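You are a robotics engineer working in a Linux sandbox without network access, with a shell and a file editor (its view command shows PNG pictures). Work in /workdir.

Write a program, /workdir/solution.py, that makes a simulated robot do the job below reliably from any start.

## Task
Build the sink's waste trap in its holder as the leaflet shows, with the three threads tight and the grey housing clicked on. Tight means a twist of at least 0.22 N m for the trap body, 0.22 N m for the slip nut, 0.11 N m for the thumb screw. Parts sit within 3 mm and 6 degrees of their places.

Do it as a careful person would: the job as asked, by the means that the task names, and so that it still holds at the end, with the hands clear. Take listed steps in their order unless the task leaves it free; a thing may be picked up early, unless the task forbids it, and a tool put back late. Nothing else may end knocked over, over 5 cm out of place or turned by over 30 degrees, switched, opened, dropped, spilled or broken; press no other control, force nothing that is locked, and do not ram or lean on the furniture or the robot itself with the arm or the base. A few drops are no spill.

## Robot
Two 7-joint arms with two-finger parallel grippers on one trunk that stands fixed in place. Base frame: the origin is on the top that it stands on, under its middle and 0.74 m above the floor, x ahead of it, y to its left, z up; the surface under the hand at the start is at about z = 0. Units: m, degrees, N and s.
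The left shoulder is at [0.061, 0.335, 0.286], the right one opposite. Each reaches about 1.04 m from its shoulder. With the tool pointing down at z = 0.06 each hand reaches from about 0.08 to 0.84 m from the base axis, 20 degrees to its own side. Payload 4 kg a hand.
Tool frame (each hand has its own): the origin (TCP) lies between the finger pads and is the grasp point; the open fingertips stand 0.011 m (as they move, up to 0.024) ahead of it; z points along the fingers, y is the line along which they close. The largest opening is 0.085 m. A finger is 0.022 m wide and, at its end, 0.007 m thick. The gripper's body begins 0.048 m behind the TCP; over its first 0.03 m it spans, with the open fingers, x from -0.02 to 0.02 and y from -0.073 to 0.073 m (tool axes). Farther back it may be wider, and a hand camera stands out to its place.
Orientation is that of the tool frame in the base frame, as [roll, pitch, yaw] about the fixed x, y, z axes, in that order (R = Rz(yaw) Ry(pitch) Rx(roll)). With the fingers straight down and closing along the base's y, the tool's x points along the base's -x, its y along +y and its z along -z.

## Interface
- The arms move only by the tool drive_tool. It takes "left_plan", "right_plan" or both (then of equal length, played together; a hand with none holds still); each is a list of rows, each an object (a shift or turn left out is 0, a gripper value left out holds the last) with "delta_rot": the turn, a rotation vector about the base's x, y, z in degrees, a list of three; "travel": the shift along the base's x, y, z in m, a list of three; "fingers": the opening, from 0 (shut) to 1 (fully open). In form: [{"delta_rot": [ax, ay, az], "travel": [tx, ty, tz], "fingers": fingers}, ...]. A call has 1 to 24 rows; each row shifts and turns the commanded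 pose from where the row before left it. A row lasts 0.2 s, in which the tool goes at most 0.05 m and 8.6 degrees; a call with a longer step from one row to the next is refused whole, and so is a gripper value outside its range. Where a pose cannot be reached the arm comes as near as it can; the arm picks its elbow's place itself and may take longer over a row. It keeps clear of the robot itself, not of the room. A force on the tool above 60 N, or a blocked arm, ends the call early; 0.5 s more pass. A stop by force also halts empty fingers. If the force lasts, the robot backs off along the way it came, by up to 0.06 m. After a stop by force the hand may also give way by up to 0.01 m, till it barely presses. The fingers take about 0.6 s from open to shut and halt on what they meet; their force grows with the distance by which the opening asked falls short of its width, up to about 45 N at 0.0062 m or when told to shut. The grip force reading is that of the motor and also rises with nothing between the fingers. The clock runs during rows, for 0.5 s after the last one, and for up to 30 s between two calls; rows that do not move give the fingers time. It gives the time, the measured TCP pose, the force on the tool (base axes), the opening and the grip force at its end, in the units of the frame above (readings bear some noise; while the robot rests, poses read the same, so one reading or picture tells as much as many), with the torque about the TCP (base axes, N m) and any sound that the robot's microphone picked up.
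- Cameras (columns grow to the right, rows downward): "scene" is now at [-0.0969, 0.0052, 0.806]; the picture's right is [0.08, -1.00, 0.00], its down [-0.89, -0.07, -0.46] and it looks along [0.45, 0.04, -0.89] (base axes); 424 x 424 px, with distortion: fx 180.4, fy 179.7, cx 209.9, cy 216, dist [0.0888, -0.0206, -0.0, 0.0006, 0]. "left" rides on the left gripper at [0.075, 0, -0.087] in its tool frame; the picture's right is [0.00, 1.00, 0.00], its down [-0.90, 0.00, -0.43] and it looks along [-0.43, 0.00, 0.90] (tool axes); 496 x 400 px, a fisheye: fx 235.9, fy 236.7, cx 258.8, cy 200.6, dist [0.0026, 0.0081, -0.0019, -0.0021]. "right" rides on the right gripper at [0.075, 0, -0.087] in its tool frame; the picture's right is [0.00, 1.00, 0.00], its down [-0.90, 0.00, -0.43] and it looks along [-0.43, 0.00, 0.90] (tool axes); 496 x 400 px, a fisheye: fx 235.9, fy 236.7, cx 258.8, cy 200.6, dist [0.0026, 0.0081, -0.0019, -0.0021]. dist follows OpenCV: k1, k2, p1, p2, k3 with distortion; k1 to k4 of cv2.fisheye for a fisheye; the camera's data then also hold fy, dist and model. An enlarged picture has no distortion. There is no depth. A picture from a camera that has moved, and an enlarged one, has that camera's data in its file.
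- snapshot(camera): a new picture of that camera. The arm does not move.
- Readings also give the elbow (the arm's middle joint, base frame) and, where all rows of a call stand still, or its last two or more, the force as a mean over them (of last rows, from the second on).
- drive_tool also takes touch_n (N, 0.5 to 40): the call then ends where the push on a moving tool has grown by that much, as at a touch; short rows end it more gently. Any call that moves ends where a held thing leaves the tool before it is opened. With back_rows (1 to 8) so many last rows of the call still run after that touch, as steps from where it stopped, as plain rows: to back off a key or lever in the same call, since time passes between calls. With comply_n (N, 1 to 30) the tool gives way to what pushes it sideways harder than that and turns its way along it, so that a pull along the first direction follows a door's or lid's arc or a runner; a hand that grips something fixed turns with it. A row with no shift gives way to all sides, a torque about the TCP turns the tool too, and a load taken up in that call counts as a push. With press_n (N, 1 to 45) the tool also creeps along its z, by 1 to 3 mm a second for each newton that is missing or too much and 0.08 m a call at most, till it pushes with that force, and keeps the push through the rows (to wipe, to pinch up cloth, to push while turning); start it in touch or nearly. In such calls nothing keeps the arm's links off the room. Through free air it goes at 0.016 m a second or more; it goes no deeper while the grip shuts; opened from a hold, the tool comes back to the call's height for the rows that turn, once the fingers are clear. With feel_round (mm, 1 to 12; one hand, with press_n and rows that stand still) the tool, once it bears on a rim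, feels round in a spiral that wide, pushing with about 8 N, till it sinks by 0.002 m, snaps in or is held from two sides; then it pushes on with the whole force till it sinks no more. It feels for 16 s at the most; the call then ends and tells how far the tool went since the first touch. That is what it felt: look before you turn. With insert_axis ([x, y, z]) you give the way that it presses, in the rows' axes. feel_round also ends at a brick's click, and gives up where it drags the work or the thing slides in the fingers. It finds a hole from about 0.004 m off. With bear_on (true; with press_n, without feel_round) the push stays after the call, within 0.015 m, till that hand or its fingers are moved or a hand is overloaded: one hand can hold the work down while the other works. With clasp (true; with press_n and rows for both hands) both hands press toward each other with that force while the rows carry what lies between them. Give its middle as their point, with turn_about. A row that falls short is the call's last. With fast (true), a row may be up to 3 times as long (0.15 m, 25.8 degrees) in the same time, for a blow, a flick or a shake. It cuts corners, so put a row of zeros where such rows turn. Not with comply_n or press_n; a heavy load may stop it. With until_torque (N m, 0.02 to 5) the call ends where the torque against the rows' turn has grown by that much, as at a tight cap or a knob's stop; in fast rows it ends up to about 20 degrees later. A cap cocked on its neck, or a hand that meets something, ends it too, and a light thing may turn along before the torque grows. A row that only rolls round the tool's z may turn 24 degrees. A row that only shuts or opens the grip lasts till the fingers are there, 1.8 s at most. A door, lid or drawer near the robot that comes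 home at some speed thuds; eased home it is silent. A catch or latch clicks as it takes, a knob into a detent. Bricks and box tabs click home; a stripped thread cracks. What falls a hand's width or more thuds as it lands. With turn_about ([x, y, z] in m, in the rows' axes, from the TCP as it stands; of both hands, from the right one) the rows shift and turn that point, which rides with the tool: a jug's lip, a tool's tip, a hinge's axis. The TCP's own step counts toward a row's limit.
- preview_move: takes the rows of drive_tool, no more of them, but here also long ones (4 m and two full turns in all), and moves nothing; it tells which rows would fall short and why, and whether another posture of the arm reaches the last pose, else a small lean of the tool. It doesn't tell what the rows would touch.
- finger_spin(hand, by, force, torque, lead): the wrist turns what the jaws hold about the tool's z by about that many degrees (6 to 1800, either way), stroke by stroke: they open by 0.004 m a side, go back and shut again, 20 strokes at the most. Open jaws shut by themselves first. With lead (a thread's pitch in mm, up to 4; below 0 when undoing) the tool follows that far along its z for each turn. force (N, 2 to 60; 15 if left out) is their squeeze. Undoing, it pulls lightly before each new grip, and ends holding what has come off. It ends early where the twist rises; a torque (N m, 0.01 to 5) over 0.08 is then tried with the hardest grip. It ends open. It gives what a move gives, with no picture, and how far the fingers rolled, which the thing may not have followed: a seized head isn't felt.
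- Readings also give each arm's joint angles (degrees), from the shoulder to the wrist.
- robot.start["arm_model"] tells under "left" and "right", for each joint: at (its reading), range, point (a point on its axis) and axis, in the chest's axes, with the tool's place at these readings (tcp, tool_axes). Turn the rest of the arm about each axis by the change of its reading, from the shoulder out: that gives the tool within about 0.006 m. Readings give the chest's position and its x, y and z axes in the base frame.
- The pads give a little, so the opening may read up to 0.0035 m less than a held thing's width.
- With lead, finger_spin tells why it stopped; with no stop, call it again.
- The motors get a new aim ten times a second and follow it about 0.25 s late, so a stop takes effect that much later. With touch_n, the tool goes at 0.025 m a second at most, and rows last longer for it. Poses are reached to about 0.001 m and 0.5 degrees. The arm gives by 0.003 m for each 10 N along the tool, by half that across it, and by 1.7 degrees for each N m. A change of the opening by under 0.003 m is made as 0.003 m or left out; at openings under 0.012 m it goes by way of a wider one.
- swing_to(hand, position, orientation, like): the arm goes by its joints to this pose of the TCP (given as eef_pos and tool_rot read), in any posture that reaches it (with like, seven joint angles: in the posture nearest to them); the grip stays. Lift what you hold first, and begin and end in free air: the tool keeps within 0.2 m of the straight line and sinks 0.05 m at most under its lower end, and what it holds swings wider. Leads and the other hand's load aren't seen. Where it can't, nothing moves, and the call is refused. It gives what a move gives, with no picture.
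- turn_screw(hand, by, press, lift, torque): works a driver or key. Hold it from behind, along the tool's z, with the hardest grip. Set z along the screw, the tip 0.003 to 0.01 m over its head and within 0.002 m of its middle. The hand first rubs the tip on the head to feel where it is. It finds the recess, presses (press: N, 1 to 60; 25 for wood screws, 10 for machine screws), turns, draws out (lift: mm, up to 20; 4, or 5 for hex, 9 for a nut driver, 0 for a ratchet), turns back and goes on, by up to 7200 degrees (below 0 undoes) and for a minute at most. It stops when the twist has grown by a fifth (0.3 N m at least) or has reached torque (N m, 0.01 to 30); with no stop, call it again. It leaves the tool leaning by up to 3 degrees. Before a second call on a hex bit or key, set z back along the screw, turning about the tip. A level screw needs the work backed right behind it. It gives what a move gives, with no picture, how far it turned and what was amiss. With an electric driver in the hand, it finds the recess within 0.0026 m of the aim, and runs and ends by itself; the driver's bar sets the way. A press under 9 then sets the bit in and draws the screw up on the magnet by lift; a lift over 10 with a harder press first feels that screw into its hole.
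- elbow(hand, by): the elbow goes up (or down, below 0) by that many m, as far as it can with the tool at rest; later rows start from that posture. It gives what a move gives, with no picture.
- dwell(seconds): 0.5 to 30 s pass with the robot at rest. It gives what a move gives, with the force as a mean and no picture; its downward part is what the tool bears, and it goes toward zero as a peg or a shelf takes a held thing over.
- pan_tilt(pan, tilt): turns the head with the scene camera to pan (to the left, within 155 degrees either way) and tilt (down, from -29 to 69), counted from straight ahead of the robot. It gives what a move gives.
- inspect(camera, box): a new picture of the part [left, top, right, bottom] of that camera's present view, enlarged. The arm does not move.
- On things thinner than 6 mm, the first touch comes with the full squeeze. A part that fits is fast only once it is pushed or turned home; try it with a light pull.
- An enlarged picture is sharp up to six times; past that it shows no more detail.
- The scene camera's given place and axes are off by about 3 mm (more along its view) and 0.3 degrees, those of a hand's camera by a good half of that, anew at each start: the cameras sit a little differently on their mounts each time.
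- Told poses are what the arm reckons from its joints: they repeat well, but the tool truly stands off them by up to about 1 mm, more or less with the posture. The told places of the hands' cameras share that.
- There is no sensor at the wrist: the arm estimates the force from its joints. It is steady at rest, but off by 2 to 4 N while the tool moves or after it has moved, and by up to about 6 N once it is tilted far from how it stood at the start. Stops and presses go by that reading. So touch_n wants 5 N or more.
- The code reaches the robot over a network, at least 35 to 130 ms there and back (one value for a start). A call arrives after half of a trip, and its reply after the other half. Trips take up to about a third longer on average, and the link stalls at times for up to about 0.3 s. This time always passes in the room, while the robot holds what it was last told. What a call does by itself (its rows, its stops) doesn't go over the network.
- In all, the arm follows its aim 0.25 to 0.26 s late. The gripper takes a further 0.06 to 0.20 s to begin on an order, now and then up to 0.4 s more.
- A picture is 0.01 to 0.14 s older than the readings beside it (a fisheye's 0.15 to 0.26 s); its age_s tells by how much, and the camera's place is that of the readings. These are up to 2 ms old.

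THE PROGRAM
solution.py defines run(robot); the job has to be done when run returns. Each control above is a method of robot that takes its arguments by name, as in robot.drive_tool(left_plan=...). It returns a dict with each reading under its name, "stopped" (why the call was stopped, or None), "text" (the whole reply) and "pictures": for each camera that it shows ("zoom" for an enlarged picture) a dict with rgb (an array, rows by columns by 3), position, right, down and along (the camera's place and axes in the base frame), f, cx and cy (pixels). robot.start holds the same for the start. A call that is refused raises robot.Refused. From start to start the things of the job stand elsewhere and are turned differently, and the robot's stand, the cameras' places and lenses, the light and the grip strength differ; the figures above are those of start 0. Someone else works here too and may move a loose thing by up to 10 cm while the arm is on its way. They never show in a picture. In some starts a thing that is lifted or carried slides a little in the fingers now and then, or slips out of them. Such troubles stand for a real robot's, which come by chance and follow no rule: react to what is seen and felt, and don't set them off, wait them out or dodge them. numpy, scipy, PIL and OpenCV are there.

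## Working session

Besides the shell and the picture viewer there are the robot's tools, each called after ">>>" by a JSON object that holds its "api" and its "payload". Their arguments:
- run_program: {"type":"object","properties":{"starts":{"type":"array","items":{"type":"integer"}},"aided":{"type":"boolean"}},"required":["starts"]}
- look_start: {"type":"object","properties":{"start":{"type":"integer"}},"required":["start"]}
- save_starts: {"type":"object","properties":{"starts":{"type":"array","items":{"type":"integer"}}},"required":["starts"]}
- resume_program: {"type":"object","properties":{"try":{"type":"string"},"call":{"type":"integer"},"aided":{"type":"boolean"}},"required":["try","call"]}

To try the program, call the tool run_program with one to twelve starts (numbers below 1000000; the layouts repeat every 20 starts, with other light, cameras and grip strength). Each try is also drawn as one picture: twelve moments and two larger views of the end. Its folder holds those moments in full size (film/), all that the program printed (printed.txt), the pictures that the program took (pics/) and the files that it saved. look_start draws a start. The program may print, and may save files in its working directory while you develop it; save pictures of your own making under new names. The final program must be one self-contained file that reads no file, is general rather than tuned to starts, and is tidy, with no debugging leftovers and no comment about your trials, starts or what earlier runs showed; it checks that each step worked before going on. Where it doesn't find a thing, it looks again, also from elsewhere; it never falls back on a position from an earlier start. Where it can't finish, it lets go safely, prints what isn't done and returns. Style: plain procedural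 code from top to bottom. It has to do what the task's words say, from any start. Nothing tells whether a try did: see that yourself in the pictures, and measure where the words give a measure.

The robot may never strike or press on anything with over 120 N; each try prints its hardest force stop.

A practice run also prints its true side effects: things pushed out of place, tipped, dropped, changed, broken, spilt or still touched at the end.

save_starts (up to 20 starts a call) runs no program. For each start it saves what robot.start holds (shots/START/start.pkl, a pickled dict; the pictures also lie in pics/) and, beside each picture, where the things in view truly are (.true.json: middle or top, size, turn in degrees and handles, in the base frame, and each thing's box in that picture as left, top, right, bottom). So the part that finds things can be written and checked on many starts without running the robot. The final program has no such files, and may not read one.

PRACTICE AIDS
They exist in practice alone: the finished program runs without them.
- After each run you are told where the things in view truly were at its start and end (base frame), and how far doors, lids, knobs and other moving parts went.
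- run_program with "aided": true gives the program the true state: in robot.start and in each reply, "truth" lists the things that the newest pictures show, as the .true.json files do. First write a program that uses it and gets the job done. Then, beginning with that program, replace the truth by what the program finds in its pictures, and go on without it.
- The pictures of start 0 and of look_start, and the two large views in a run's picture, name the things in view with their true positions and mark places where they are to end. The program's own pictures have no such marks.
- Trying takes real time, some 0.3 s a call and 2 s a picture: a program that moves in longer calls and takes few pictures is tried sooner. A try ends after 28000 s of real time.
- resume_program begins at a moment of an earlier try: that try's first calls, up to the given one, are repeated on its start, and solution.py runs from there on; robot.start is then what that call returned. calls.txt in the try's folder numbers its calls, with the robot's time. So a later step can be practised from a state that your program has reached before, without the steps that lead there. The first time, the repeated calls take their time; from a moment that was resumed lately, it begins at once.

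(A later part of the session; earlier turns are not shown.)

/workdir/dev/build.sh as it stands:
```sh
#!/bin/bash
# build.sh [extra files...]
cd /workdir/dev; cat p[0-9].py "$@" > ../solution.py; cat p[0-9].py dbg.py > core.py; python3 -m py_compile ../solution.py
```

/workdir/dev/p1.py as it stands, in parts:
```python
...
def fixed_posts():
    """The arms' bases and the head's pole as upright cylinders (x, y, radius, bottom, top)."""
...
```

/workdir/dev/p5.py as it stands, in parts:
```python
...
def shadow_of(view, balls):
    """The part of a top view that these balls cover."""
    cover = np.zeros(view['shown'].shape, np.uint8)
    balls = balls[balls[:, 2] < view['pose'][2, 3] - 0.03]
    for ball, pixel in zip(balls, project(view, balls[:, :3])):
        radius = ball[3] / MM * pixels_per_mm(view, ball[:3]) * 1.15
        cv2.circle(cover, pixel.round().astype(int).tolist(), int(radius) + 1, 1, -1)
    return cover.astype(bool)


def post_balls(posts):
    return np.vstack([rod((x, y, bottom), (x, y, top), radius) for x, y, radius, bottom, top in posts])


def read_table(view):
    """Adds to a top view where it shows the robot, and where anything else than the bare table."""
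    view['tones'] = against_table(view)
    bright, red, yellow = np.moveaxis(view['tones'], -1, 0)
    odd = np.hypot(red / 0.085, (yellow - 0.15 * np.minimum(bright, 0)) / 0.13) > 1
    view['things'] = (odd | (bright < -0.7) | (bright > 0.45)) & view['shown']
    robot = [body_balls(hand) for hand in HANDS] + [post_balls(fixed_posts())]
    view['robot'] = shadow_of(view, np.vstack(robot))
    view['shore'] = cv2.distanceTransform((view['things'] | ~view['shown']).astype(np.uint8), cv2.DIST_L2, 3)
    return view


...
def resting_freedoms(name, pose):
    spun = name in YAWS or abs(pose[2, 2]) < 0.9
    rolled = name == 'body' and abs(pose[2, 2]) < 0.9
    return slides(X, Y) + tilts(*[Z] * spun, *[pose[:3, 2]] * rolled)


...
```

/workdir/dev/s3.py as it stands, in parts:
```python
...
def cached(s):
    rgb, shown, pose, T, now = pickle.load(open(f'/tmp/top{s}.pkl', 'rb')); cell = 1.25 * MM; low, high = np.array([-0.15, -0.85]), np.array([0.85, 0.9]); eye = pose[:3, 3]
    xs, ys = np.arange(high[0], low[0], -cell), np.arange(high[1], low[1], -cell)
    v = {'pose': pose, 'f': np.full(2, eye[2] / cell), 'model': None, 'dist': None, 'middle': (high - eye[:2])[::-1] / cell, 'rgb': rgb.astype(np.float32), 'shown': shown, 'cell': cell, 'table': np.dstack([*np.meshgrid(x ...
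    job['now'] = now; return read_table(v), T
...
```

```bash
cd /workdir/dev; cat s1.py aid.py ey.py ex.py e28.py c1.py t1.py; ls /tmp/top1*.pkl | wc -l
```

```text
from core import *
import glob, sys, time
def folder(s): return sorted(glob.glob(f'/workdir/runs/*_start{s}'))[0]
def scene_top(s, cell=1.25 * MM):
    D = folder(s); vs = [load(D + '/wide.pkl')] + [load(f'{D}/tile{k}.pkl') for k in range(8)]
    return top_view(vs, np.array([-0.15, -0.85]), np.array([0.85, 0.9]), cell), pickle.load(open(D + '/truth.pkl', 'rb')), vs[0]['now']
if __name__ == '__main__':
    ims = []
    for s in map(int, sys.argv[1:]):
        t0 = time.time(); v, T, now = scene_top(s); print(time.time() - t0, v['rgb'].shape)
        ims.append(v['rgb'][:, :, ::-1].astype(np.uint8))
    cv2.imwrite('/tmp/m.png', np.vstack(ims))

TN = {'cup':'trap cup','seal':'cup seal','tube':'dip tube','pipe':'inlet pipe','washer':'pipe washer','gasket':'waste gasket','strainer':'waste strainer','body':'trap body','nut':'slip nut','housing':'waste housing','screw':'thumb screw','block':'screw block'}
def clutter_from_truth(T):
    posts = []
    for n, t in T.items():
        if n in TN.values(): continue
        c = np.array(t['centre']); R = about_z(t['yaw']); sx, sy, sz = t['size']
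        if 'leaflet' in n:
            for a in np.arange(-sx / 2, sx / 2 + .01, .02):
                for b in np.arange(0.01, sy, .02):
                    p = c + R @ [a, -sy / 2 + b, 0]; posts.append((p[0], p[1], .014, min(sz, (b + .012) * 1.45)))
            continue
        if max(sx, sy) > 0.6: continue
        r = min(sx, sy, 0.04) / 2
        for a in np.linspace(-sx / 2 + r, sx / 2 - r, int(sx / r)):
            for b in np.linspace(-sy / 2 + r, sy / 2 - r, int(sy / r)):
                p = c + R @ [a, b, 0]; posts.append((p[0], p[1], r * 1.2, t['foot_top_z'][1]))
    return np.array(posts)
def setup0(robot, placed_parts):
    begin0(robot); job['load'] = {}
    job['poses'] = {n: frame(p) for n, p in T0.items()}
    job['poses']['screw'] = resting_pose('screw', 90, (.226, .011, 0), -39 - 90)
    job['poses']['body'] = np.array([[0.0776, 0.01768, -0.99683, 0.38859], [-0.97544, -0.20538, -0.07958, -0.23612], [-0.20614, 0.97852, 0.0013, 0.02835], [0, 0, 0, 1.0]])
    for n, z in placed_parts.items(): job['poses'][n] = frame([.3492, -.05, z])
    job['clutter'] = clutter_from_truth({'trap leaflet': dict(centre=[.614, .012, .133], size=[.42, .193, .265], yaw=-88), 'flask': dict(centre=[.438, -.435, .04], size=[.052, .052, .08], yaw=0, foot_top_z=[0, .08]), 'grate': dict(centre=[.378, -.355, .04], size=[.042, .064, .014], yaw=-86, foot_top_z=[0, .014]), 'x': dict(centre=[.26, -.4, .04], size=[.05, .12, .014], yaw=0, foot_top_z=[0, .03])})
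def goto(hand, pose, *without):
    room, q = posture(hand, [pose], tool_balls(hand), obstacles(*without, *[n for n, _ in job['load'].values()]), joints_of(hand))
    if room < 0.002: raise Setback(f'no posture {room}')
    travel(hand, q, pose); drive(hand, [{}] * 3)
def refit(hand, name, pose, free, tag, rad=0.055, others=(), slack=2.0):
    v = enlarge(hand, around(middle_of(name, pose), rad)); b = finger_boxes(hand)
    q, p = refine(v, name, pose, free, others, b, slack); q, p = refine(v, name, p, free, others, b, 1)
    show(f'refit {name} {q:.2f}', p); truth(name); save(tag, v, [(name, p, others, b)]); return p
def regrip(name):
    hand, spin, lean, q, target = plan_regrip(name); print('regrip', hand, spin, lean, target[:3, 3])
    w, wo = grip_width(name); pose = job['poses'][name]
    set_fingers(hand, wo); travel(hand, q, backed(grip_pose(name, pose, spin, lean))); drive(hand, [{}] * 3)
    pose = refit(hand, name, pose, slides(X, Y) + (tilts(Z) if abs(pose[2, 2]) < .5 else []) + (tilts(pose[:3, 2]) if name == 'body' and abs(pose[2, 2]) < .5 else []), name + '_pre')
    g = grip_pose(name, pose, spin, lean); settle(hand, g); brief(hand, 'at'); set_fingers(hand, w - 0.008); brief(hand, 'grip')
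    held = inverse(tool_of(hand)) @ pose; job['load'][hand] = name, held
    move(hand, shifted(tool_of(hand), 0.05 * Z), rest=2)
    p = refit(hand, name, tool_of(hand) @ held, slides(X, Y, Z) + tilts(X, Y, Z), name + '_lifted'); held = inverse(tool_of(hand)) @ p
    room, target, q = put_down_option(hand, name, held, [target], ['block'] * (name == 'screw')); print(room)
    travel(hand, q, shifted(target, 0.04 * Z) @ inverse(held)); drive(hand, [{}] * 3)
    p = refit(hand, name, tool_of(hand) @ held, slides(X, Y, Z) + tilts(X, Y, Z), name + '_turned'); held = inverse(tool_of(hand)) @ p
    return hand, held, target
AX = np.array([.3487, -.0504, 0.0007])
def take(name, hand='left'):
    pose = job['poses'][name]; w, wo = grip_width(name)
    room, hand, spin, lean, q = grip_options(name, pose, (0,), [hand])[0]; print('take', name, room, spin)
    set_fingers(hand, wo); travel(hand, q, backed(grip_pose(name, pose, spin, 0))); drive(hand, [{}] * 3)
    pose = refit(hand, name, pose, slides(X, Y, Z), name + '_pre', rad=max(0.036, height_of(name) * .55))
    if name not in RINGS: pose[2, 3] = job['poses'][name][2, 3]
    settle(hand, grip_pose(name, pose, spin, 0)); brief(hand, 'at'); set_fingers(hand, max(0, w - 0.008)); brief(hand, 'grip')
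    held = inverse(tool_of(hand)) @ pose; job['load'][hand] = name, held
    print(move(hand, shifted(tool_of(hand), 0.05 * Z), 0.015, rest=2))
    return held
def bring(name, held, z, below, hand='left', gap=0.002, yaw=0):
    R = downward(yaw); seat = AX + z * Z
    p = frame(seat - R @ held[:3, 3], R)
    goto(hand, shifted(p, 0.035 * Z)); move(hand, shifted(p, 0.012 * Z), 0.01, rest=3)
    held, (tg,) = held_fit(hand, name, held, name + '_hover', [(below, job['poses'][below])])
    now = tool_of(hand) @ held; s = frame([*tg[:2, 3], seat[2]], aligning(now[:3, 2], Z) @ now[:3, :3])
    settle(hand, shifted(s, gap * Z) @ inverse(held)); brief(hand, 'hover')
    return held, s
def leave(name, z, below, hand='left', rise=0.05):
    set_fingers(hand, grip_width(name)[1]); job['load'] = {}; brief(hand, 'open')
    move(hand, shifted(tool_of(hand), rise * Z), 0.02, rest=3)
    job['poses'][name] = refit(hand, name, frame(AX + z * Z), slides(X, Y, Z), name + '_on', rad=max(0.04, height_of(name) * .6), others=[(b, job['poses'][b]) for b in below])
def true_pose(name):
    for t in job['now'].get('truth') or []:
        if t['name'] == TN[name]: return t
def bring3(name, held, z, below, hand='left', gap=0.002, yaw=0, high=0.012):
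    R = downward(yaw); seat = AX + z * Z
    p = frame(seat - R @ held[:3, 3], R)
    goto(hand, shifted(p, 0.035 * Z)); move(hand, shifted(p, high * Z), 0.01, rest=3)
    tool = tool_of(hand); pp = tool @ held; b = finger_boxes(hand); e = job['poses'][below]
    v = enlarge(hand, np.vstack([around(pp[:3, 3], 0.034), around(apply(e, [0, 0, height_of(below)]), 0.032)]))
    q, pp = refine(v, name, pp, slides(X, Y, Z), (), b, 1.5); show(f'held {name} {q:.2f}', pp); truth(name)
    q2, e2 = refine(v, below, e, slides(X, Y), [(name, pp)], b, 1.5); show(f'   target {below} {q2:.2f}', e2); truth(below)
    save(name + '_hover', v, [(name, pp, (), b), (below, e2, [(name, pp)], b)])
    held = inverse(tool) @ pp
    s = frame([*e2[:2, 3], seat[2]], pp[:3, :3])
    settle(hand, shifted(s, gap * Z) @ inverse(held)); brief(hand, 'hover')
    return held, s

# ---- experiment helpers (start 0)
PARK = np.array([-75, 10, 0, 95, 0, 75, 0.])
M0 = {'left': np.array([[0.9999982, -0.0013752, -0.0013212, -0.0004818], [0.0013742, 0.9999988, -0.0007644, -0.0008282], [0.0013222, 0.0007626, 0.9999988, 0.0035402], [0.0, 0.0, 0.0, 1.0]]), 'right': np.array([[0.9999951, 0.000431, 0.0031108, -0.0008168], [-0.0004309, 0.9999999, -4.44e-05, 0.0001034], [-0.0031108, 4.31e-05, 0.9999952, 0.001527], [0.0, 0.0, 0.0, 1.0]])}
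TN = {'cup':'trap cup','seal':'cup seal','tube':'dip tube','pipe':'inlet pipe','washer':'pipe washer','gasket':'waste gasket','strainer':'waste strainer','body':'trap body','nut':'slip nut','housing':'waste housing','screw':'thumb screw','block':'screw block'}
T0 = {'cup':(.138,-.062,0),'seal':(.265,.089,.009),'tube':(.24,-.087,0),'pipe':(.341,.14,0),'washer':(.35,.086,.009),'gasket':(.435,.083,.009),'strainer':(.439,-.132,0),'nut':(.173,.11,0),'housing':(.451,.243,0),'block':(.288,.265,0),'holder':(.3487,-.05,0)}
LENS = {'left': {'told': [[-0.0008876905381432661, 0.9023602368361656, 0.43098168752568544, 0.3681], [0.9999986151684854, 0.001407716810998754, -0.0008876905381434985, 0.1226], [-0.0014077168109988825, 0.43098030269417087, -0.9023602368361656, 0.3375], [0.0, 0.0, 0.0, 1.0]], 'pose': [[-0.0008876905381432661, 0.9023602368361656, 0.43098168752568544, 0.3681], [0.9999986151684854, 0.001407716810998754, -0.0008876905381434985, 0.1226], [-0.0014077168109988825, 0.43098030269417087, -0.9023602368361656, 0.3375], [0.0, 0.0, 0.0, 1.0]], 'camera': 'left', 'f': [235.9, 236.7], 'middle': [258.8, 200.6], 'model': 'fisheye', 'dist': [0.0026, 0.0081, -0.0019, -0.0021], 'on_tool': [[-0.0008576367627989955, -0.9023613193913607, -0.43097948179172757, 0.0751012818788806], [0.9999986413953587, -0.00016720025068495657, -0.0016398937505350307, -0.0006689246212516764], [0.00140771681099876, -0.43098030269417087, 0.9023602368361656, -0.08759999999999998], [0.0, 0.0, 0.0, 1.0]]}, 'right': {'told': [[0.0006674291369003875, 0.9016850107400455, 0.43239298785372504, 0.4213], [0.9999996456223611, -0.0008236810672669799, 0.0001740823133608016, -0.2215], [0.0005131213303064819, 0.43239271843571075, -0.9016852409517838, 0.3332], [0.0, 0.0, 0.0, 1.0]], 'pose': [[0.0006674291369003875, 0.9016850107400455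, 0.43239298785372504, 0.4213], [0.9999996456223611, -0.0008236810672669799, 0.0001740823133608016, -0.2215], [0.0005131213303064819, 0.43239271843571075, -0.9016852409517838, 0.3332], [0.0, 0.0, 0.0, 1.0]], 'camera': 'right', 'f': [235.9, 236.7], 'middle': [258.8, 200.6], 'model': 'fisheye', 'dist': [0.0026, 0.0081, -0.0019, -0.0021], 'on_tool': [[-0.0006683236855609915, -0.9024383046722806, -0.43081859245356574, 0.07504804189604608], [0.9999990160669341, -7.176037228472635e-05, -0.0014009695260145923, -0.00014792713444466976], [0.0012333728613725067, -0.43081910485802427, 0.902437464692549, -0.08713150707483605], [0.0, 0.0, 0.0, 1.0]]}}
def begin0(robot):
    job.update(robot=robot, now=robot.start, mount={'scene': np.eye(4), **M0}, lens={})
    if 'left_joint angles' not in robot.start: act('dwell', seconds=0.5)
    for h in HANDS:
        job['lens'][h] = {k: (np.array(v) if isinstance(v, list) else v) for k, v in LENS[h].items()}
        job['lens'][h]['rgb'] = np.zeros((400, 496, 3))
def go(hand, pose):
    q = solve_arm(hand, pose, near=joints_of(hand))
    if q is None:
        for sw in (20, -20, 40, -40):
            q = solve_arm(hand, pose, sw, near=joints_of(hand))
            if q is not None: break
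    if q is None: raise Setback(f'no ik {pose[:3,3]}')
    swing(hand, q, pose); drive(hand, [{}] * 3)
def up(hand, z):
    p = tool_of(hand); p[2, 3] = z; move(hand, p, 0.04)
def show(tag, pose):
    print(tag, (pose[:3, 3] * 1000).round(2), 'axis', pose[:3, 2].round(3), 'yaw', round(heading(pose[:3, 0]), 1))
def save(tag, view, items=()):
    keep(tag, view); cv2.imwrite(tag + '.png', overlay(view, items))
def truth(*names):
    for t in job['now'].get('truth') or []:
        if t['name'] in [TN.get(n) for n in names]: print('   TRUE', t['name'], t['centre'], t['yaw'], t['tilt'], t['foot_top_z'])
def height_of(name): return SOLIDS[name][0]['corners'][:, 1].max()
def look(hand, name, pose, yaw=0, hh=0.15, tag=None, others=(), dx=0, free=None):
    R = downward(yaw); top = apply(pose, [0, 0, height_of(name)]); cam = top + [0, 0, hh] - about_z(yaw) @ [dx, 0, 0]
    go(hand, frame(cam - R @ CAMERA_MOUNT, R))
    v = enlarge(hand, around(top, 0.04)); b = finger_boxes(hand)
    s, p = best_shift(v, name, pose, lattice(X, Y, 8 * MM, MM), 0.8, others, b)
    q, p = refine(v, name, p, free or slides(X, Y), others, b)
    show(f'look {name} {s:.2f} {q:.2f}', p); truth(name); save(tag or name + '_look', v, [(name, p, others, b)])
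    return p
def held_fit(hand, name, guess, tag, extra=()):
    tool = tool_of(hand); p = tool @ guess; b = finger_boxes(hand)
    v = enlarge(hand, np.vstack([around(p[:3, 3], 0.034), around(apply(p, [0, 0, height_of(name)]), 0.034)] + [around(apply(e, [0, 0, height_of(n)]), 0.032) for n, e in extra]))
    q, p = refine(v, name, p, slides(X, Y, Z) + tilts(X, Y), (), b, 1.5)
    show(f'held {name} {q:.2f} in tool', inverse(tool) @ p); show('   world', p); truth(name)
    items = [(name, p, (), b)]; out = []
    for n, e in extra:
        q2, e2 = refine(v, n, e, slides(X, Y), [(name, p)], b, 1.5); show(f'   target {n} {q2:.2f}', e2); items.append((n, e2, [(name, p)], b)); out.append(e2)
    save(tag, v, items)
    return inverse(tool) @ p, out
def pick(hand, name, pose, yaw, ztip, d, opening=None):
    w = opening or min(0.085, d + 0.025)
    set_fingers(hand, w)
    g = frame(pose[:3, 3] + [0, 0, ztip + tip_reach(d)], downward(yaw))
    go(hand, shifted(g, [0, 0, 0.09])); settle(hand, g); set_fingers(hand, d - 0.008); brief(hand, 'grip ' + name)
    rel = inverse(tool_of(hand)) @ pose
    return rel
def hover(hand, rel, target, gap, yaw=None):
    """tool pose that puts the held part at target + gap"""
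    return shifted(target, [0, 0, gap]) @ inverse(rel)
def trace(hand, dz, n, **kw):
    for i in range(n):
        drive(hand, [{'travel': [0, 0, dz]}, {}, {}], **kw); brief(hand, f'  tr{i}')
        if job['now']['stopped']: break
def ring_pick(hand, name, pose, yaw, ztip, side=1):
    c = SOLIDS[name][0]['corners']; r = (c[:, 0].min() + c[:, 0].max()) / 2
    R = downward(yaw); set_fingers(hand, 0.016)
    g = frame(pose[:3, 3] * [1, 1, 0] + side * r * R[:, 1] + [0, 0, ztip + tip_reach(0.004)], R)
    go(hand, shifted(g, [0, 0, 0.11])); settle(hand, g); brief(hand, 'at ring'); set_fingers(hand, 0); brief(hand, 'grip ' + name)
    return inverse(tool_of(hand)) @ pose
def lying(name, at, head, roll, z):
    R = about_z(head) @ about_y(90) @ about_z(roll)
    return frame(np.array([at[0], at[1], z]) - R[:, 2] * height_of(name) / 2, R)
def find_lying(hand, name, at, z, rolls, yaw=0, hh=0.2, rad=0.06):
    R = downward(yaw); top = np.array([at[0], at[1], z]); cam = top + [0, 0, hh]
    go(hand, frame(cam - R @ CAMERA_MOUNT, R))
    v = enlarge(hand, around(top, rad)); b = finger_boxes(hand)
    res = [best_shift(v, name, lying(name, at, a, r, z), lattice(X, Y, 24 * MM if name == 'body' else 8 * MM, 2 * MM), 1.2, (), b) for a in range(0, 360, 10) for r in rolls]
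    res.sort(key=lambda r: -r[0]); print([round(r[0], 2) for r in res[:6]]); p = res[0][1]
    free = slides(X, Y) + tilts(Z) + (tilts(p[:3, 2]) if name == 'body' else [])
    q, p = refine(v, name, p, free, (), b, 2.5); q, p = refine(v, name, p, free, (), b, 1)
    show(f'lying {name} {q:.2f}', p); print(p[:3, 0]); save(name + '_lying', v, [(name, p, (), b)]); truth(name)
    return p
def place(hand, name, rel, seat, top_gap, yaw, below, steps, tag=None, **kw):
    """seat: position of the part's origin where it first meets the target"""
    rel = rel.copy()
    R = downward(yaw); off = R @ rel[:3, 3]
    go(hand, frame(seat - off + [0, 0, 0.06], R)); settle(hand, frame(seat - off + [0, 0, 0.015], R))
    rel, ex = held_fit(hand, name, rel, (tag or name) + '_hover', below)
    now = tool_of(hand) @ rel
    s = frame(seat, aligning(now[:3, 2], Z) @ now[:3, :3])
    settle(hand, hover(hand, rel, s, top_gap)); brief(hand, 'hover')
    for dz, n in steps: trace(hand, dz, n, **kw)
    return rel
def lookpose(hand, spot, height):
    for yaw in (0, 45, -45, 90, -90, 135, -135, 180):
        R = downward(yaw); pose = frame(np.array([*spot, height]) - R @ CAMERA_MOUNT, R)
        room, q = posture(hand, [pose], tool_balls(hand), obstacles(), joints_of(hand))
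        if room > 0.012: return q, pose
    return None, None
def run(robot):
    begin(robot); job.update(poses={}, clutter=np.zeros((0, 4)), load={})
    T = {t['name']: t for t in robot.start['truth']}
    def note():
        for t in job['now'].get('truth') or []: T[t['name']] = t
    rows = [{'travel': [-0.03, 0, 0.03]}] * 3
    act('drive_tool', left_plan=rows, right_plan=rows)
    for h in HANDS: swing(h, PARKED)
    act('pan_tilt', pan=0, tilt=63)
    wide = view_of(act('snapshot', camera='scene')['pictures']['scene'], 'scene'); keep('wide', wide); note()
    k = 0
    for x in (0.1, 0.48):
        for y in (-0.46, -0.1, 0.26, 0.6):
            keep(f'tile{k}', enlarge('scene', [(x + a, y + b, 0) for a in (-.21, .21) for b in (-.2, .2)], wide)); k += 1; note()
    for k, (h, spot) in enumerate([('left', (0.14, 0.55)), ('left', (0.2, 0.02))]):
        q, pose = lookpose(h, spot, 0.42)
        if q is None: print('none', spot); continue
        travel(h, q, pose); drive(h, [{}] * 3)
        keep(f'hand{k}', view_of(act('snapshot', camera=h)['pictures'][h], h)); note()
        keep(f'handz{k}', enlarge(h, [(spot[0] + a, spot[1] + b, 0) for a in (-.2, .2) for b in (-.2, .2)])); note()
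    pickle.dump(T, open('truth.pkl', 'wb'))
from core import *
import glob, core
from scipy.optimize import least_squares
D='/workdir/runs/010_start0'
obs={}; ims=[]
for h in HANDS:
    obs[h]=[]
    for f in sorted(glob.glob(f'{D}/cal_{h}_*.pkl')):
        v=load(f); pose=frame([0.349,-0.0495,0],about_z(0))
        s,pose=best_shift(v,'holder',pose,lattice(X,Y,8*MM,MM),0.8)
        q,pose=refine(v,'holder',pose,slides(X,Y,Z)+tilts(X,Y,Z))
        pts,ways=visible_edges(v,'holder',pose); top=pts[:,2]>0.0249; pts,ways=pts[top],ways[top]
        px,n=edge_normals(v,pose,pts,ways); sc=pixels_per_mm(v,pose[:3,3])
        off,w=edge_peaks(v,px,n,0.7*sc,sc); ok=w[:,0]>0.3
        obs[h].append((v,pts[ok],(px+n*off[:,:1])[ok],n[ok]))
        print(h,f[-6:-4],round(s,2),round(q,2),(pose[:3,3]*1000).round(2),round(heading(pose[:3,0]),2),ok.sum())
        ims.append(cv2.resize(overlay(v,[('holder',pose,(),())]),(260,260)))
def res(x,h,split=False):
    M=frame(x[:3]*MM,turn(x[3:6])); out=[]
    for v,pts,uv,n in obs[h]:
        v=dict(v,pose=v['told']@M,f=v['f']*(1+x[6]/100))
        r=np.hypot(pts[:,0],pts[:,1]); s=np.where(r>0.025,x[11]/30,x[12]/21.2)
        P=apply(frame(x[7:10]*MM,about_z(x[10])),np.c_[pts[:,:2]*s[:,None],pts[:,2]*0])
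        out.append(((project(v,P)-uv)*n).sum(1)/pixels_per_mm(v,P[0]))
    return out if split else np.concatenate(out)
for h in HANDS:
  for fixf in (0,1):
    x0=np.array([0,0,0,0,0,0,0,349,-49.5,25,0,30,21.2])
    r=least_squares(lambda x:np.r_[res(x,h),x[6]*100*fixf],x0,loss='soft_l1',f_scale=0.1); print(h,r.x.round(2),[round(float(np.sqrt(np.mean(o**2))),2) for o in res(r.x,h,1)])
  np.save(f'mount0_{h}.npy',frame(r.x[:3]*MM,turn(r.x[3:6])))
from core import *
import core, json, glob, time, sys
exec(open('aid.py').read())
def truth_of(s):
    T={}
    for f in glob.glob(f'/workdir/shots/{s}/pics/*.true.json'):
        d=json.load(open(f))
        for t in (d if isinstance(d,list) else d.get('things',d)): T[t['name']]=t
    return T
def setup(s,flip=1):
    T=truth_of(s); st=pickle.load(open(f'/workdir/shots/{s}/start.pkl','rb'))
    class R: start=st
    begin(R); job['now']=dict(st); job['load']={}
    for h in HANDS: job['now'][h+'_joint angles']=PARKED.tolist()
    P={}
    for n,tn in TN.items():
        if tn not in T: continue
        t=T[tn]; c=np.array(t['centre'])
        if n=='body':
            c=c-0.0165*about_z(t['yaw'])[:,0]; P[n]=resting_pose(n,90,c*[1,1,0],t['yaw']-90*flip,80*flip)
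        elif n=='screw': P[n]=resting_pose(n,90,c*[1,1,0],t['yaw']+90*flip)
        else: P[n]=frame([c[0],c[1],t['foot_top_z'][0]])
    if 'block' not in P: P['block']=frame(np.array(T['trap leaflet']['centre'])*[1,1,0]+[-.326,.26,0])
    job['poses']=P; job['clutter']=clutter_from_truth(T)
if __name__=='__main__':
  for s in range(20):
    for flip in (1,-1):
        setup(s,flip); out=[]; t0=time.time()
        for n in ORDER:
            if n not in job['poses']: continue
            if n in('body','screw'): o=[]
            elif flip==1: o=grip_options(n,job['poses'][n],(0,))
            if n in('body','screw') or (flip==1 and not o):
                try:
                    h,spin,lean,j,tg=plan_regrip(n); out.append(f'{n}:{h[0]} lean{lean}->{"up" if tg[2,2]>.9 else "LIE"}{tg[:2,3].round(2)}')
                except Setback as e: out.append(f'{n}:FAIL')
            elif flip==1 and o[0][0]<0.012: out.append(f'{n}:{o[0][1][0]}{o[0][0]*1000:.0f}')
            del job['poses'][n]
        print(s,flip,round(time.time()-t0,1),' '.join(out),flush=True)
20
```

```bash
cd /workdir/dev; sed -i 's/    spun = name in YAWS or abs(pose\[2, 2\]) < 0.9/    spun = bool(name in YAWS or abs(pose[2, 2]) < 0.9)/; s/    rolled = name == .body. and abs(pose\[2, 2\]) < 0.9/    rolled = bool(name == "body" and abs(pose[2, 2]) < 0.9)/' p5.py; ./build.sh dbg.py e28.py; export OMP_NUM_THREADS=1; (python3 s3.py $(seq 100 109) > /tmp/a.txt 2>&1 &); python3 s3.py $(seq 110 119) > /tmp/b.txt 2>&1; sleep 5; cat /tmp/a.txt /tmp/b.txt
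```

```text
100 6s hold  0/ 0 bloc  0/10 cup  0/24 seal  0/ 7 tube  0/10 body  0/32 pipe  0/22 wash  0/ 0 nut  0/20 hous  0/ 0 gask  0/ 6 stra  0/17 scre  0/30
101 7s hold  0/15 bloc  0/ 6 cup  0/19 seal  0/ 5 tube  0/13 body  0/26 pipe  0/20 wash  0/ 0 nut  0/18 hous  0/12 gask  0/ 7 stra  0/18 scre  0/27
102 6s hold  0/ 0 bloc  0/ 9 cup  0/15 seal  0/ 6 tube  0/ 5 body  0/20 pipe  0/16 wash  0/ 0 nut  0/14 hous  0/ 0 gask  0/ 5 stra  0/13 scre  0/20
103 6s hold  0/ 0 bloc  0/ 0 cup  0/16 seal  0/ 4 tube  0/ 6 body  0/26 pipe  0/18 wash  0/ 0 nut  0/16 hous  0/ 0 gask  0/ 5 stra  0/15 scre  0/27
104 9s hold  0/16 bloc  0/10 cup  0/18 seal  0/10 tube  0/19 body  0/30 pipe  0/25 wash  0/ 0 nut  0/19 hous  0/10 gask  0/ 8 stra  0/19 scre  0/30
105 10s hold  0/ 7 bloc  0/14 cup  0/18 seal  0/ 6 tube  0/10 body  0/25 pipe  0/15 wash  0/ 0 nut  0/16 hous  0/13 gask  0/ 8 stra  0/15 scre  0/27
106 6s hold  0/ 0 bloc  0/ 0 cup  0/16 seal  0/ 7 tube  0/ 9 body  0/22 pipe  0/19 wash  0/ 0 nut  0/15 hous  0/ 0 gask  0/ 6 stra  0/15 scre  0/26
107 7s hold  0/14 bloc  0/ 5 cup  0/22 seal  0/ 8 tube  0/14 body  0/29 pipe  0/21 wash  0/ 0 nut  0/21 hous  0/12 gask  0/ 9 stra  0/22 scre  0/29
108 6s hold  0/ 0 bloc  0/11 cup  0/19 seal  0/ 7 tube  0/12 body  0/23 pipe  0/18 wash  0/ 0 nut  0/17 hous  0/ 0 gask  0/ 5 stra  0/21 scre  0/33
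109 6s hold  0/ 0 bloc  0/ 4 cup  0/16 seal  0/ 6 tube  0/ 0 body  0/18 pipe  0/15 wash  0/ 0 nut  0/16 hous  0/ 0 gask  0/ 5 stra  0/13 scre  0/22
110 6s hold  0/13 bloc  0/ 4 cup  0/20 seal  0/ 8 tube  0/ 9 body  0/27 pipe  0/21 wash  0/ 0 nut  0/18 hous  0/10 gask  0/ 5 stra  0/17 scre  0/27
111 6s hold  0/17 bloc  0/ 5 cup  0/20 seal  0/ 9 tube  0/14 body  0/31 pipe  0/19 wash  0/ 0 nut  0/19 hous  0/11 gask  0/ 6 stra  0/19 scre  0/33
112 7s hold  0/17 bloc  0/ 0 cup  0/22 seal  0/12 tube  0/14 body  0/26 pipe  0/21 wash  0/ 0 nut  0/18 hous  0/13 gask  0/ 8 stra  0/19 scre  0/32
113 6s hold  0/14 bloc  0/ 0 cup  0/20 seal  0/ 9 tube  0/12 body  0/31 pipe  0/22 wash  0/ 0 nut  0/20 hous  0/11 gask  0/ 6 stra  0/20 scre  0/34
114 6s hold  0/ 7 bloc  0/12 cup  0/17 seal  0/ 8 tube  0/10 body  0/25 pipe  0/19 wash  0/ 0 nut  0/17 hous  0/ 8 gask  0/ 5 stra  0/15 scre  0/25
115 6s hold  0/12 bloc  0/ 9 cup  0/19 seal  0/ 5 tube  0/10 body  0/25 pipe  0/18 wash  0/ 0 nut  0/16 hous  0/ 8 gask  0/ 5 stra  0/17 scre  0/29
116 5s hold  0/12 bloc  0/12 cup  0/20 seal  0/ 7 tube  0/14 body  0/27 pipe  0/20 wash  0/ 0 nut  0/18 hous  0/ 8 gask  0/ 8 stra  0/23 scre  0/31
117 6s hold  0/13 bloc  0/ 8 cup  0/19 seal  0/ 7 tube  0/14 body  0/26 pipe  0/21 wash  0/ 0 nut  0/19 hous  0/ 8 gask  0/ 6 stra  0/22 scre  0/32
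118 10s hold  0/13 bloc  0/ 0 cup  0/22 seal  0/ 7 tube  0/17 body  0/31 pipe  0/18 wash  0/ 0 nut  0/19 hous  0/16 gask  0/ 8 stra  0/23 scre  0/30
119 5s hold  0/ 0 bloc  0/ 9 cup  0/20 seal  0/ 7 tube  0/11 body  0/26 pipe  0/19 wash  0/ 0 nut  0/18 hous  0/ 0 gask  0/ 5 stra  0/18 scre  0/31
```

```bash
cd /workdir/dev; cat > s4.py <<'E'
from s3 import *
ims=[]
for s in map(int, sys.argv[1:]):
    v,T=cached(s); im=v['rgb'][:,:,::-1].astype(np.uint8).copy()
    im[v['robot']]=im[v['robot']]//2+np.uint8([0,100,0])
    ims.append(cv2.resize(im,None,fx=.7,fy=.7,interpolation=cv2.INTER_AREA))
cv2.imwrite('/tmp/m.png',np.vstack(ims))
E
OMP_NUM_THREADS=1 python3 s4.py 100 107
```

```text
(no output)
```

View /tmp/m.png

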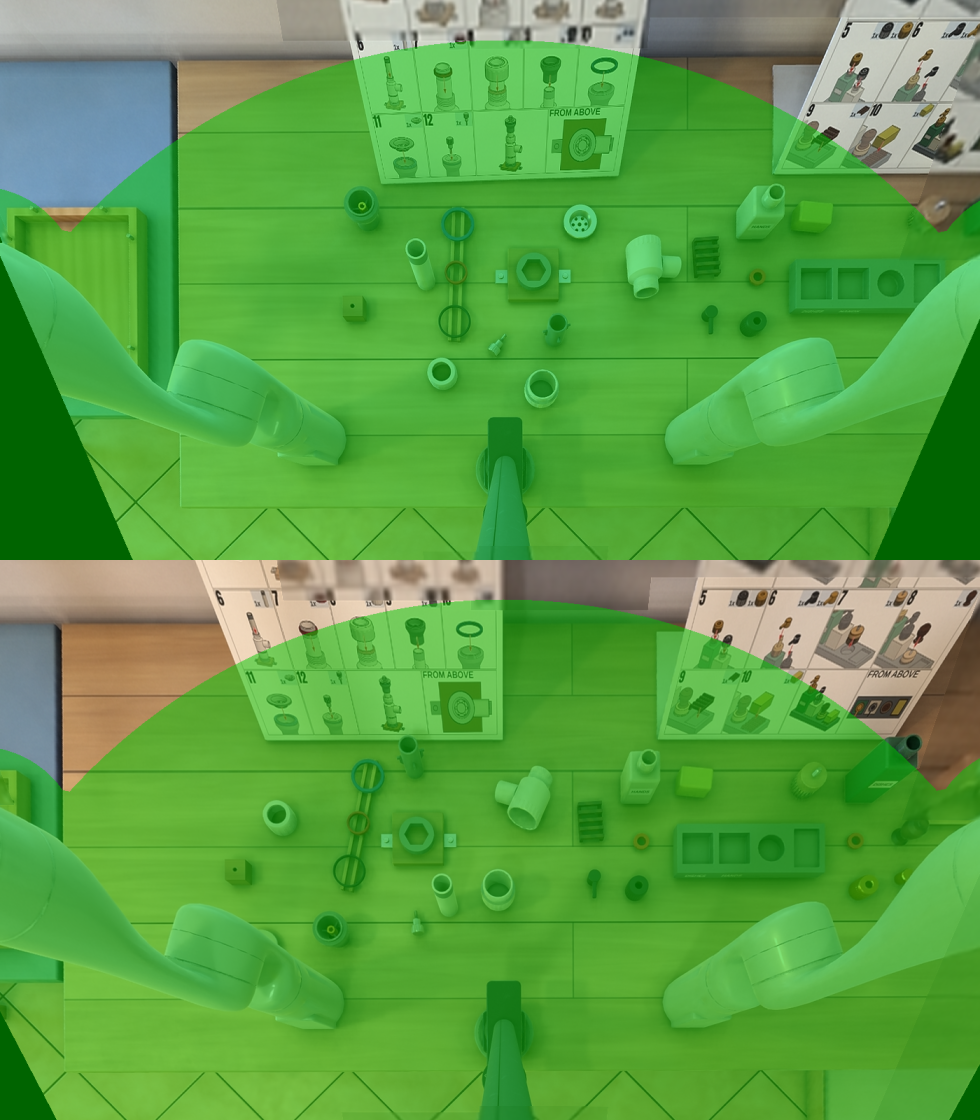

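```bash
cd /workdir/dev; python3 - <<'E'
s=open('p5.py').read()
s=s.replace("balls = balls[balls[:, 2] < view['pose'][2, 3] - 0.03]","balls = balls[view['pose'][2, 3] - balls[:, 2] > 2.5 * balls[:, 3]]")
s=s.replace("[post_balls(fixed_posts())]","[post_balls(fixed_posts()[fixed_posts()[:, 4] < 0.35])]")
open('p5.py','w').write(s)
E
./build.sh dbg.py e28.py; export OMP_NUM_THREADS=1; python3 s4.py 100 107;  (python3 s3.py $(seq 100 109) > /tmp/a.txt 2>&1 &); python3 s3.py $(seq 110 119) > /tmp/b.txt 2>&1; sleep 15; cat /tmp/a.txt /tmp/b.txt
```

```text
100 20s hold 65/47 bloc 57/28 cup 49/39 seal 78/28 tube 43/40 body 59/34 pipe 49/29 wash 63/11 nut 71/39 hous 48/33 gask 74/15 stra 58/49 scre  0/31
101 26s hold 62/45 bloc 53/20 cup 49/27 seal 64/20 tube 42/42 body 55/30 pipe 49/28 wash 49/12 nut  0/35 hous 47/32 gask 66/ 9 stra 68/40 scre  0/36
102 23s hold 54/44 bloc 46/24 cup 50/33 seal 66/23 tube 31/30 body 47/25 pipe 44/23 wash 60/ 7 nut 58/38 hous 40/26 gask 66/ 8 stra 47/38 scre  0/24
103 23s hold 59/41 bloc 44/29 cup 42/23 seal 68/21 tube 41/39 body 50/29 pipe 36/28 wash 58/ 9 nut  0/34 hous 38/31 gask 65/11 stra 59/41 scre  0/27
104 27s hold 65/46 bloc 54/21 cup 49/42 seal 76/24 tube 47/44 body 58/34 pipe 58/29 wash 62/12 nut 73/40 hous 46/26 gask 70/ 9 stra 71/46 scre  0/34
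105 28s hold 60/55 bloc 41/26 cup 48/36 seal 74/27 tube 42/32 body 57/33 pipe  0/33 wash 65/12 nut 61/39 hous 51/36 gask 69/11 stra 66/47 scre  0/34
106 23s hold 55/41 bloc 44/20 cup 51/35 seal 59/23 tube 41/37 body 58/28 pipe 47/23 wash 53/ 8 nut 64/35 hous 36/26 gask 61/ 8 stra 58/37 scre  0/25
107 23s hold 63/61 bloc 58/26 cup 53/36 seal 68/23 tube 50/40 body 63/36 pipe 56/26 wash 56/11 nut 61/43 hous 53/36 gask 71/ 9 stra  0/47 scre  0/37
108 20s hold 64/49 bloc 52/31 cup 56/37 seal 79/21 tube 37/41 body 61/35 pipe 46/26 wash 65/10 nut 64/37 hous 47/30 gask 71/ 9 stra 73/41 scre  0/33
109 21s hold 60/46 bloc 48/24 cup 49/30 seal 68/19 tube 41/38 body 49/26 pipe  0/23 wash 61/11 nut 49/36 hous 43/26 gask 66/ 8 stra 55/37 scre  0/26
110 24s hold 61/52 bloc 55/25 cup 59/34 seal 78/24 tube 50/38 body 61/29 pipe 43/30 wash 65/ 9 nut 56/39 hous 49/31 gask 74/ 8 stra 68/45 scre 30/29
111 25s hold 64/51 bloc 56/25 cup 57/39 seal 81/27 tube 39/38 body 56/32 pipe 51/30 wash 65/10 nut 67/41 hous 47/28 gask 73/ 8 stra 67/45 scre  0/32
112 24s hold 58/53 bloc 51/26 cup  0/35 seal 66/27 tube 43/46 body 60/35 pipe 45/26 wash 54/ 9 nut 68/24 hous 50/24 gask 66/11 stra 58/39 scre  0/31
113 24s hold 65/52 bloc 50/28 cup 56/39 seal 78/21 tube 50/53 body 63/39 pipe 56/32 wash 63/10 nut 69/39 hous 47/36 gask 71/ 8 stra 70/48 scre  0/37
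114 19s hold 59/38 bloc 48/29 cup 42/31 seal 75/23 tube 40/30 body 53/27 pipe 37/22 wash 47/11 nut 55/31 hous 36/26 gask 65/ 7 stra 67/43 scre  0/30
115 23s hold 58/45 bloc 50/30 cup 39/30 seal 70/17 tube 43/43 body 56/27 pipe 46/23 wash 55/ 8 nut 69/30 hous 44/32 gask 60/ 8 stra 61/40 scre  0/32
116 18s hold 61/56 bloc 53/31 cup 48/36 seal 74/21 tube 50/34 body 51/31 pipe 48/31 wash 62/12 nut 64/41 hous 50/27 gask 71/ 9 stra 67/42 scre  0/31
117 19s hold 61/44 bloc 52/31 cup 51/36 seal 76/19 tube 47/37 body 55/35 pipe 49/33 wash 55/12 nut 62/41 hous 42/30 gask 68/ 8 stra 68/43 scre  0/33
118 28s hold 67/38 bloc 38/22 cup 53/41 seal 72/27 tube 46/52 body 57/36 pipe 53/31 wash 62/13 nut 79/44 hous 36/39 gask 71/ 9 stra 60/53 scre  0/40
119 20s hold 58/46 bloc 47/28 cup 49/36 seal 73/23 tube 44/42 body 50/33 pipe 47/25 wash 65/10 nut 63/37 hous 47/28 gask 72/11 stra 45/39 scre  0/31
```

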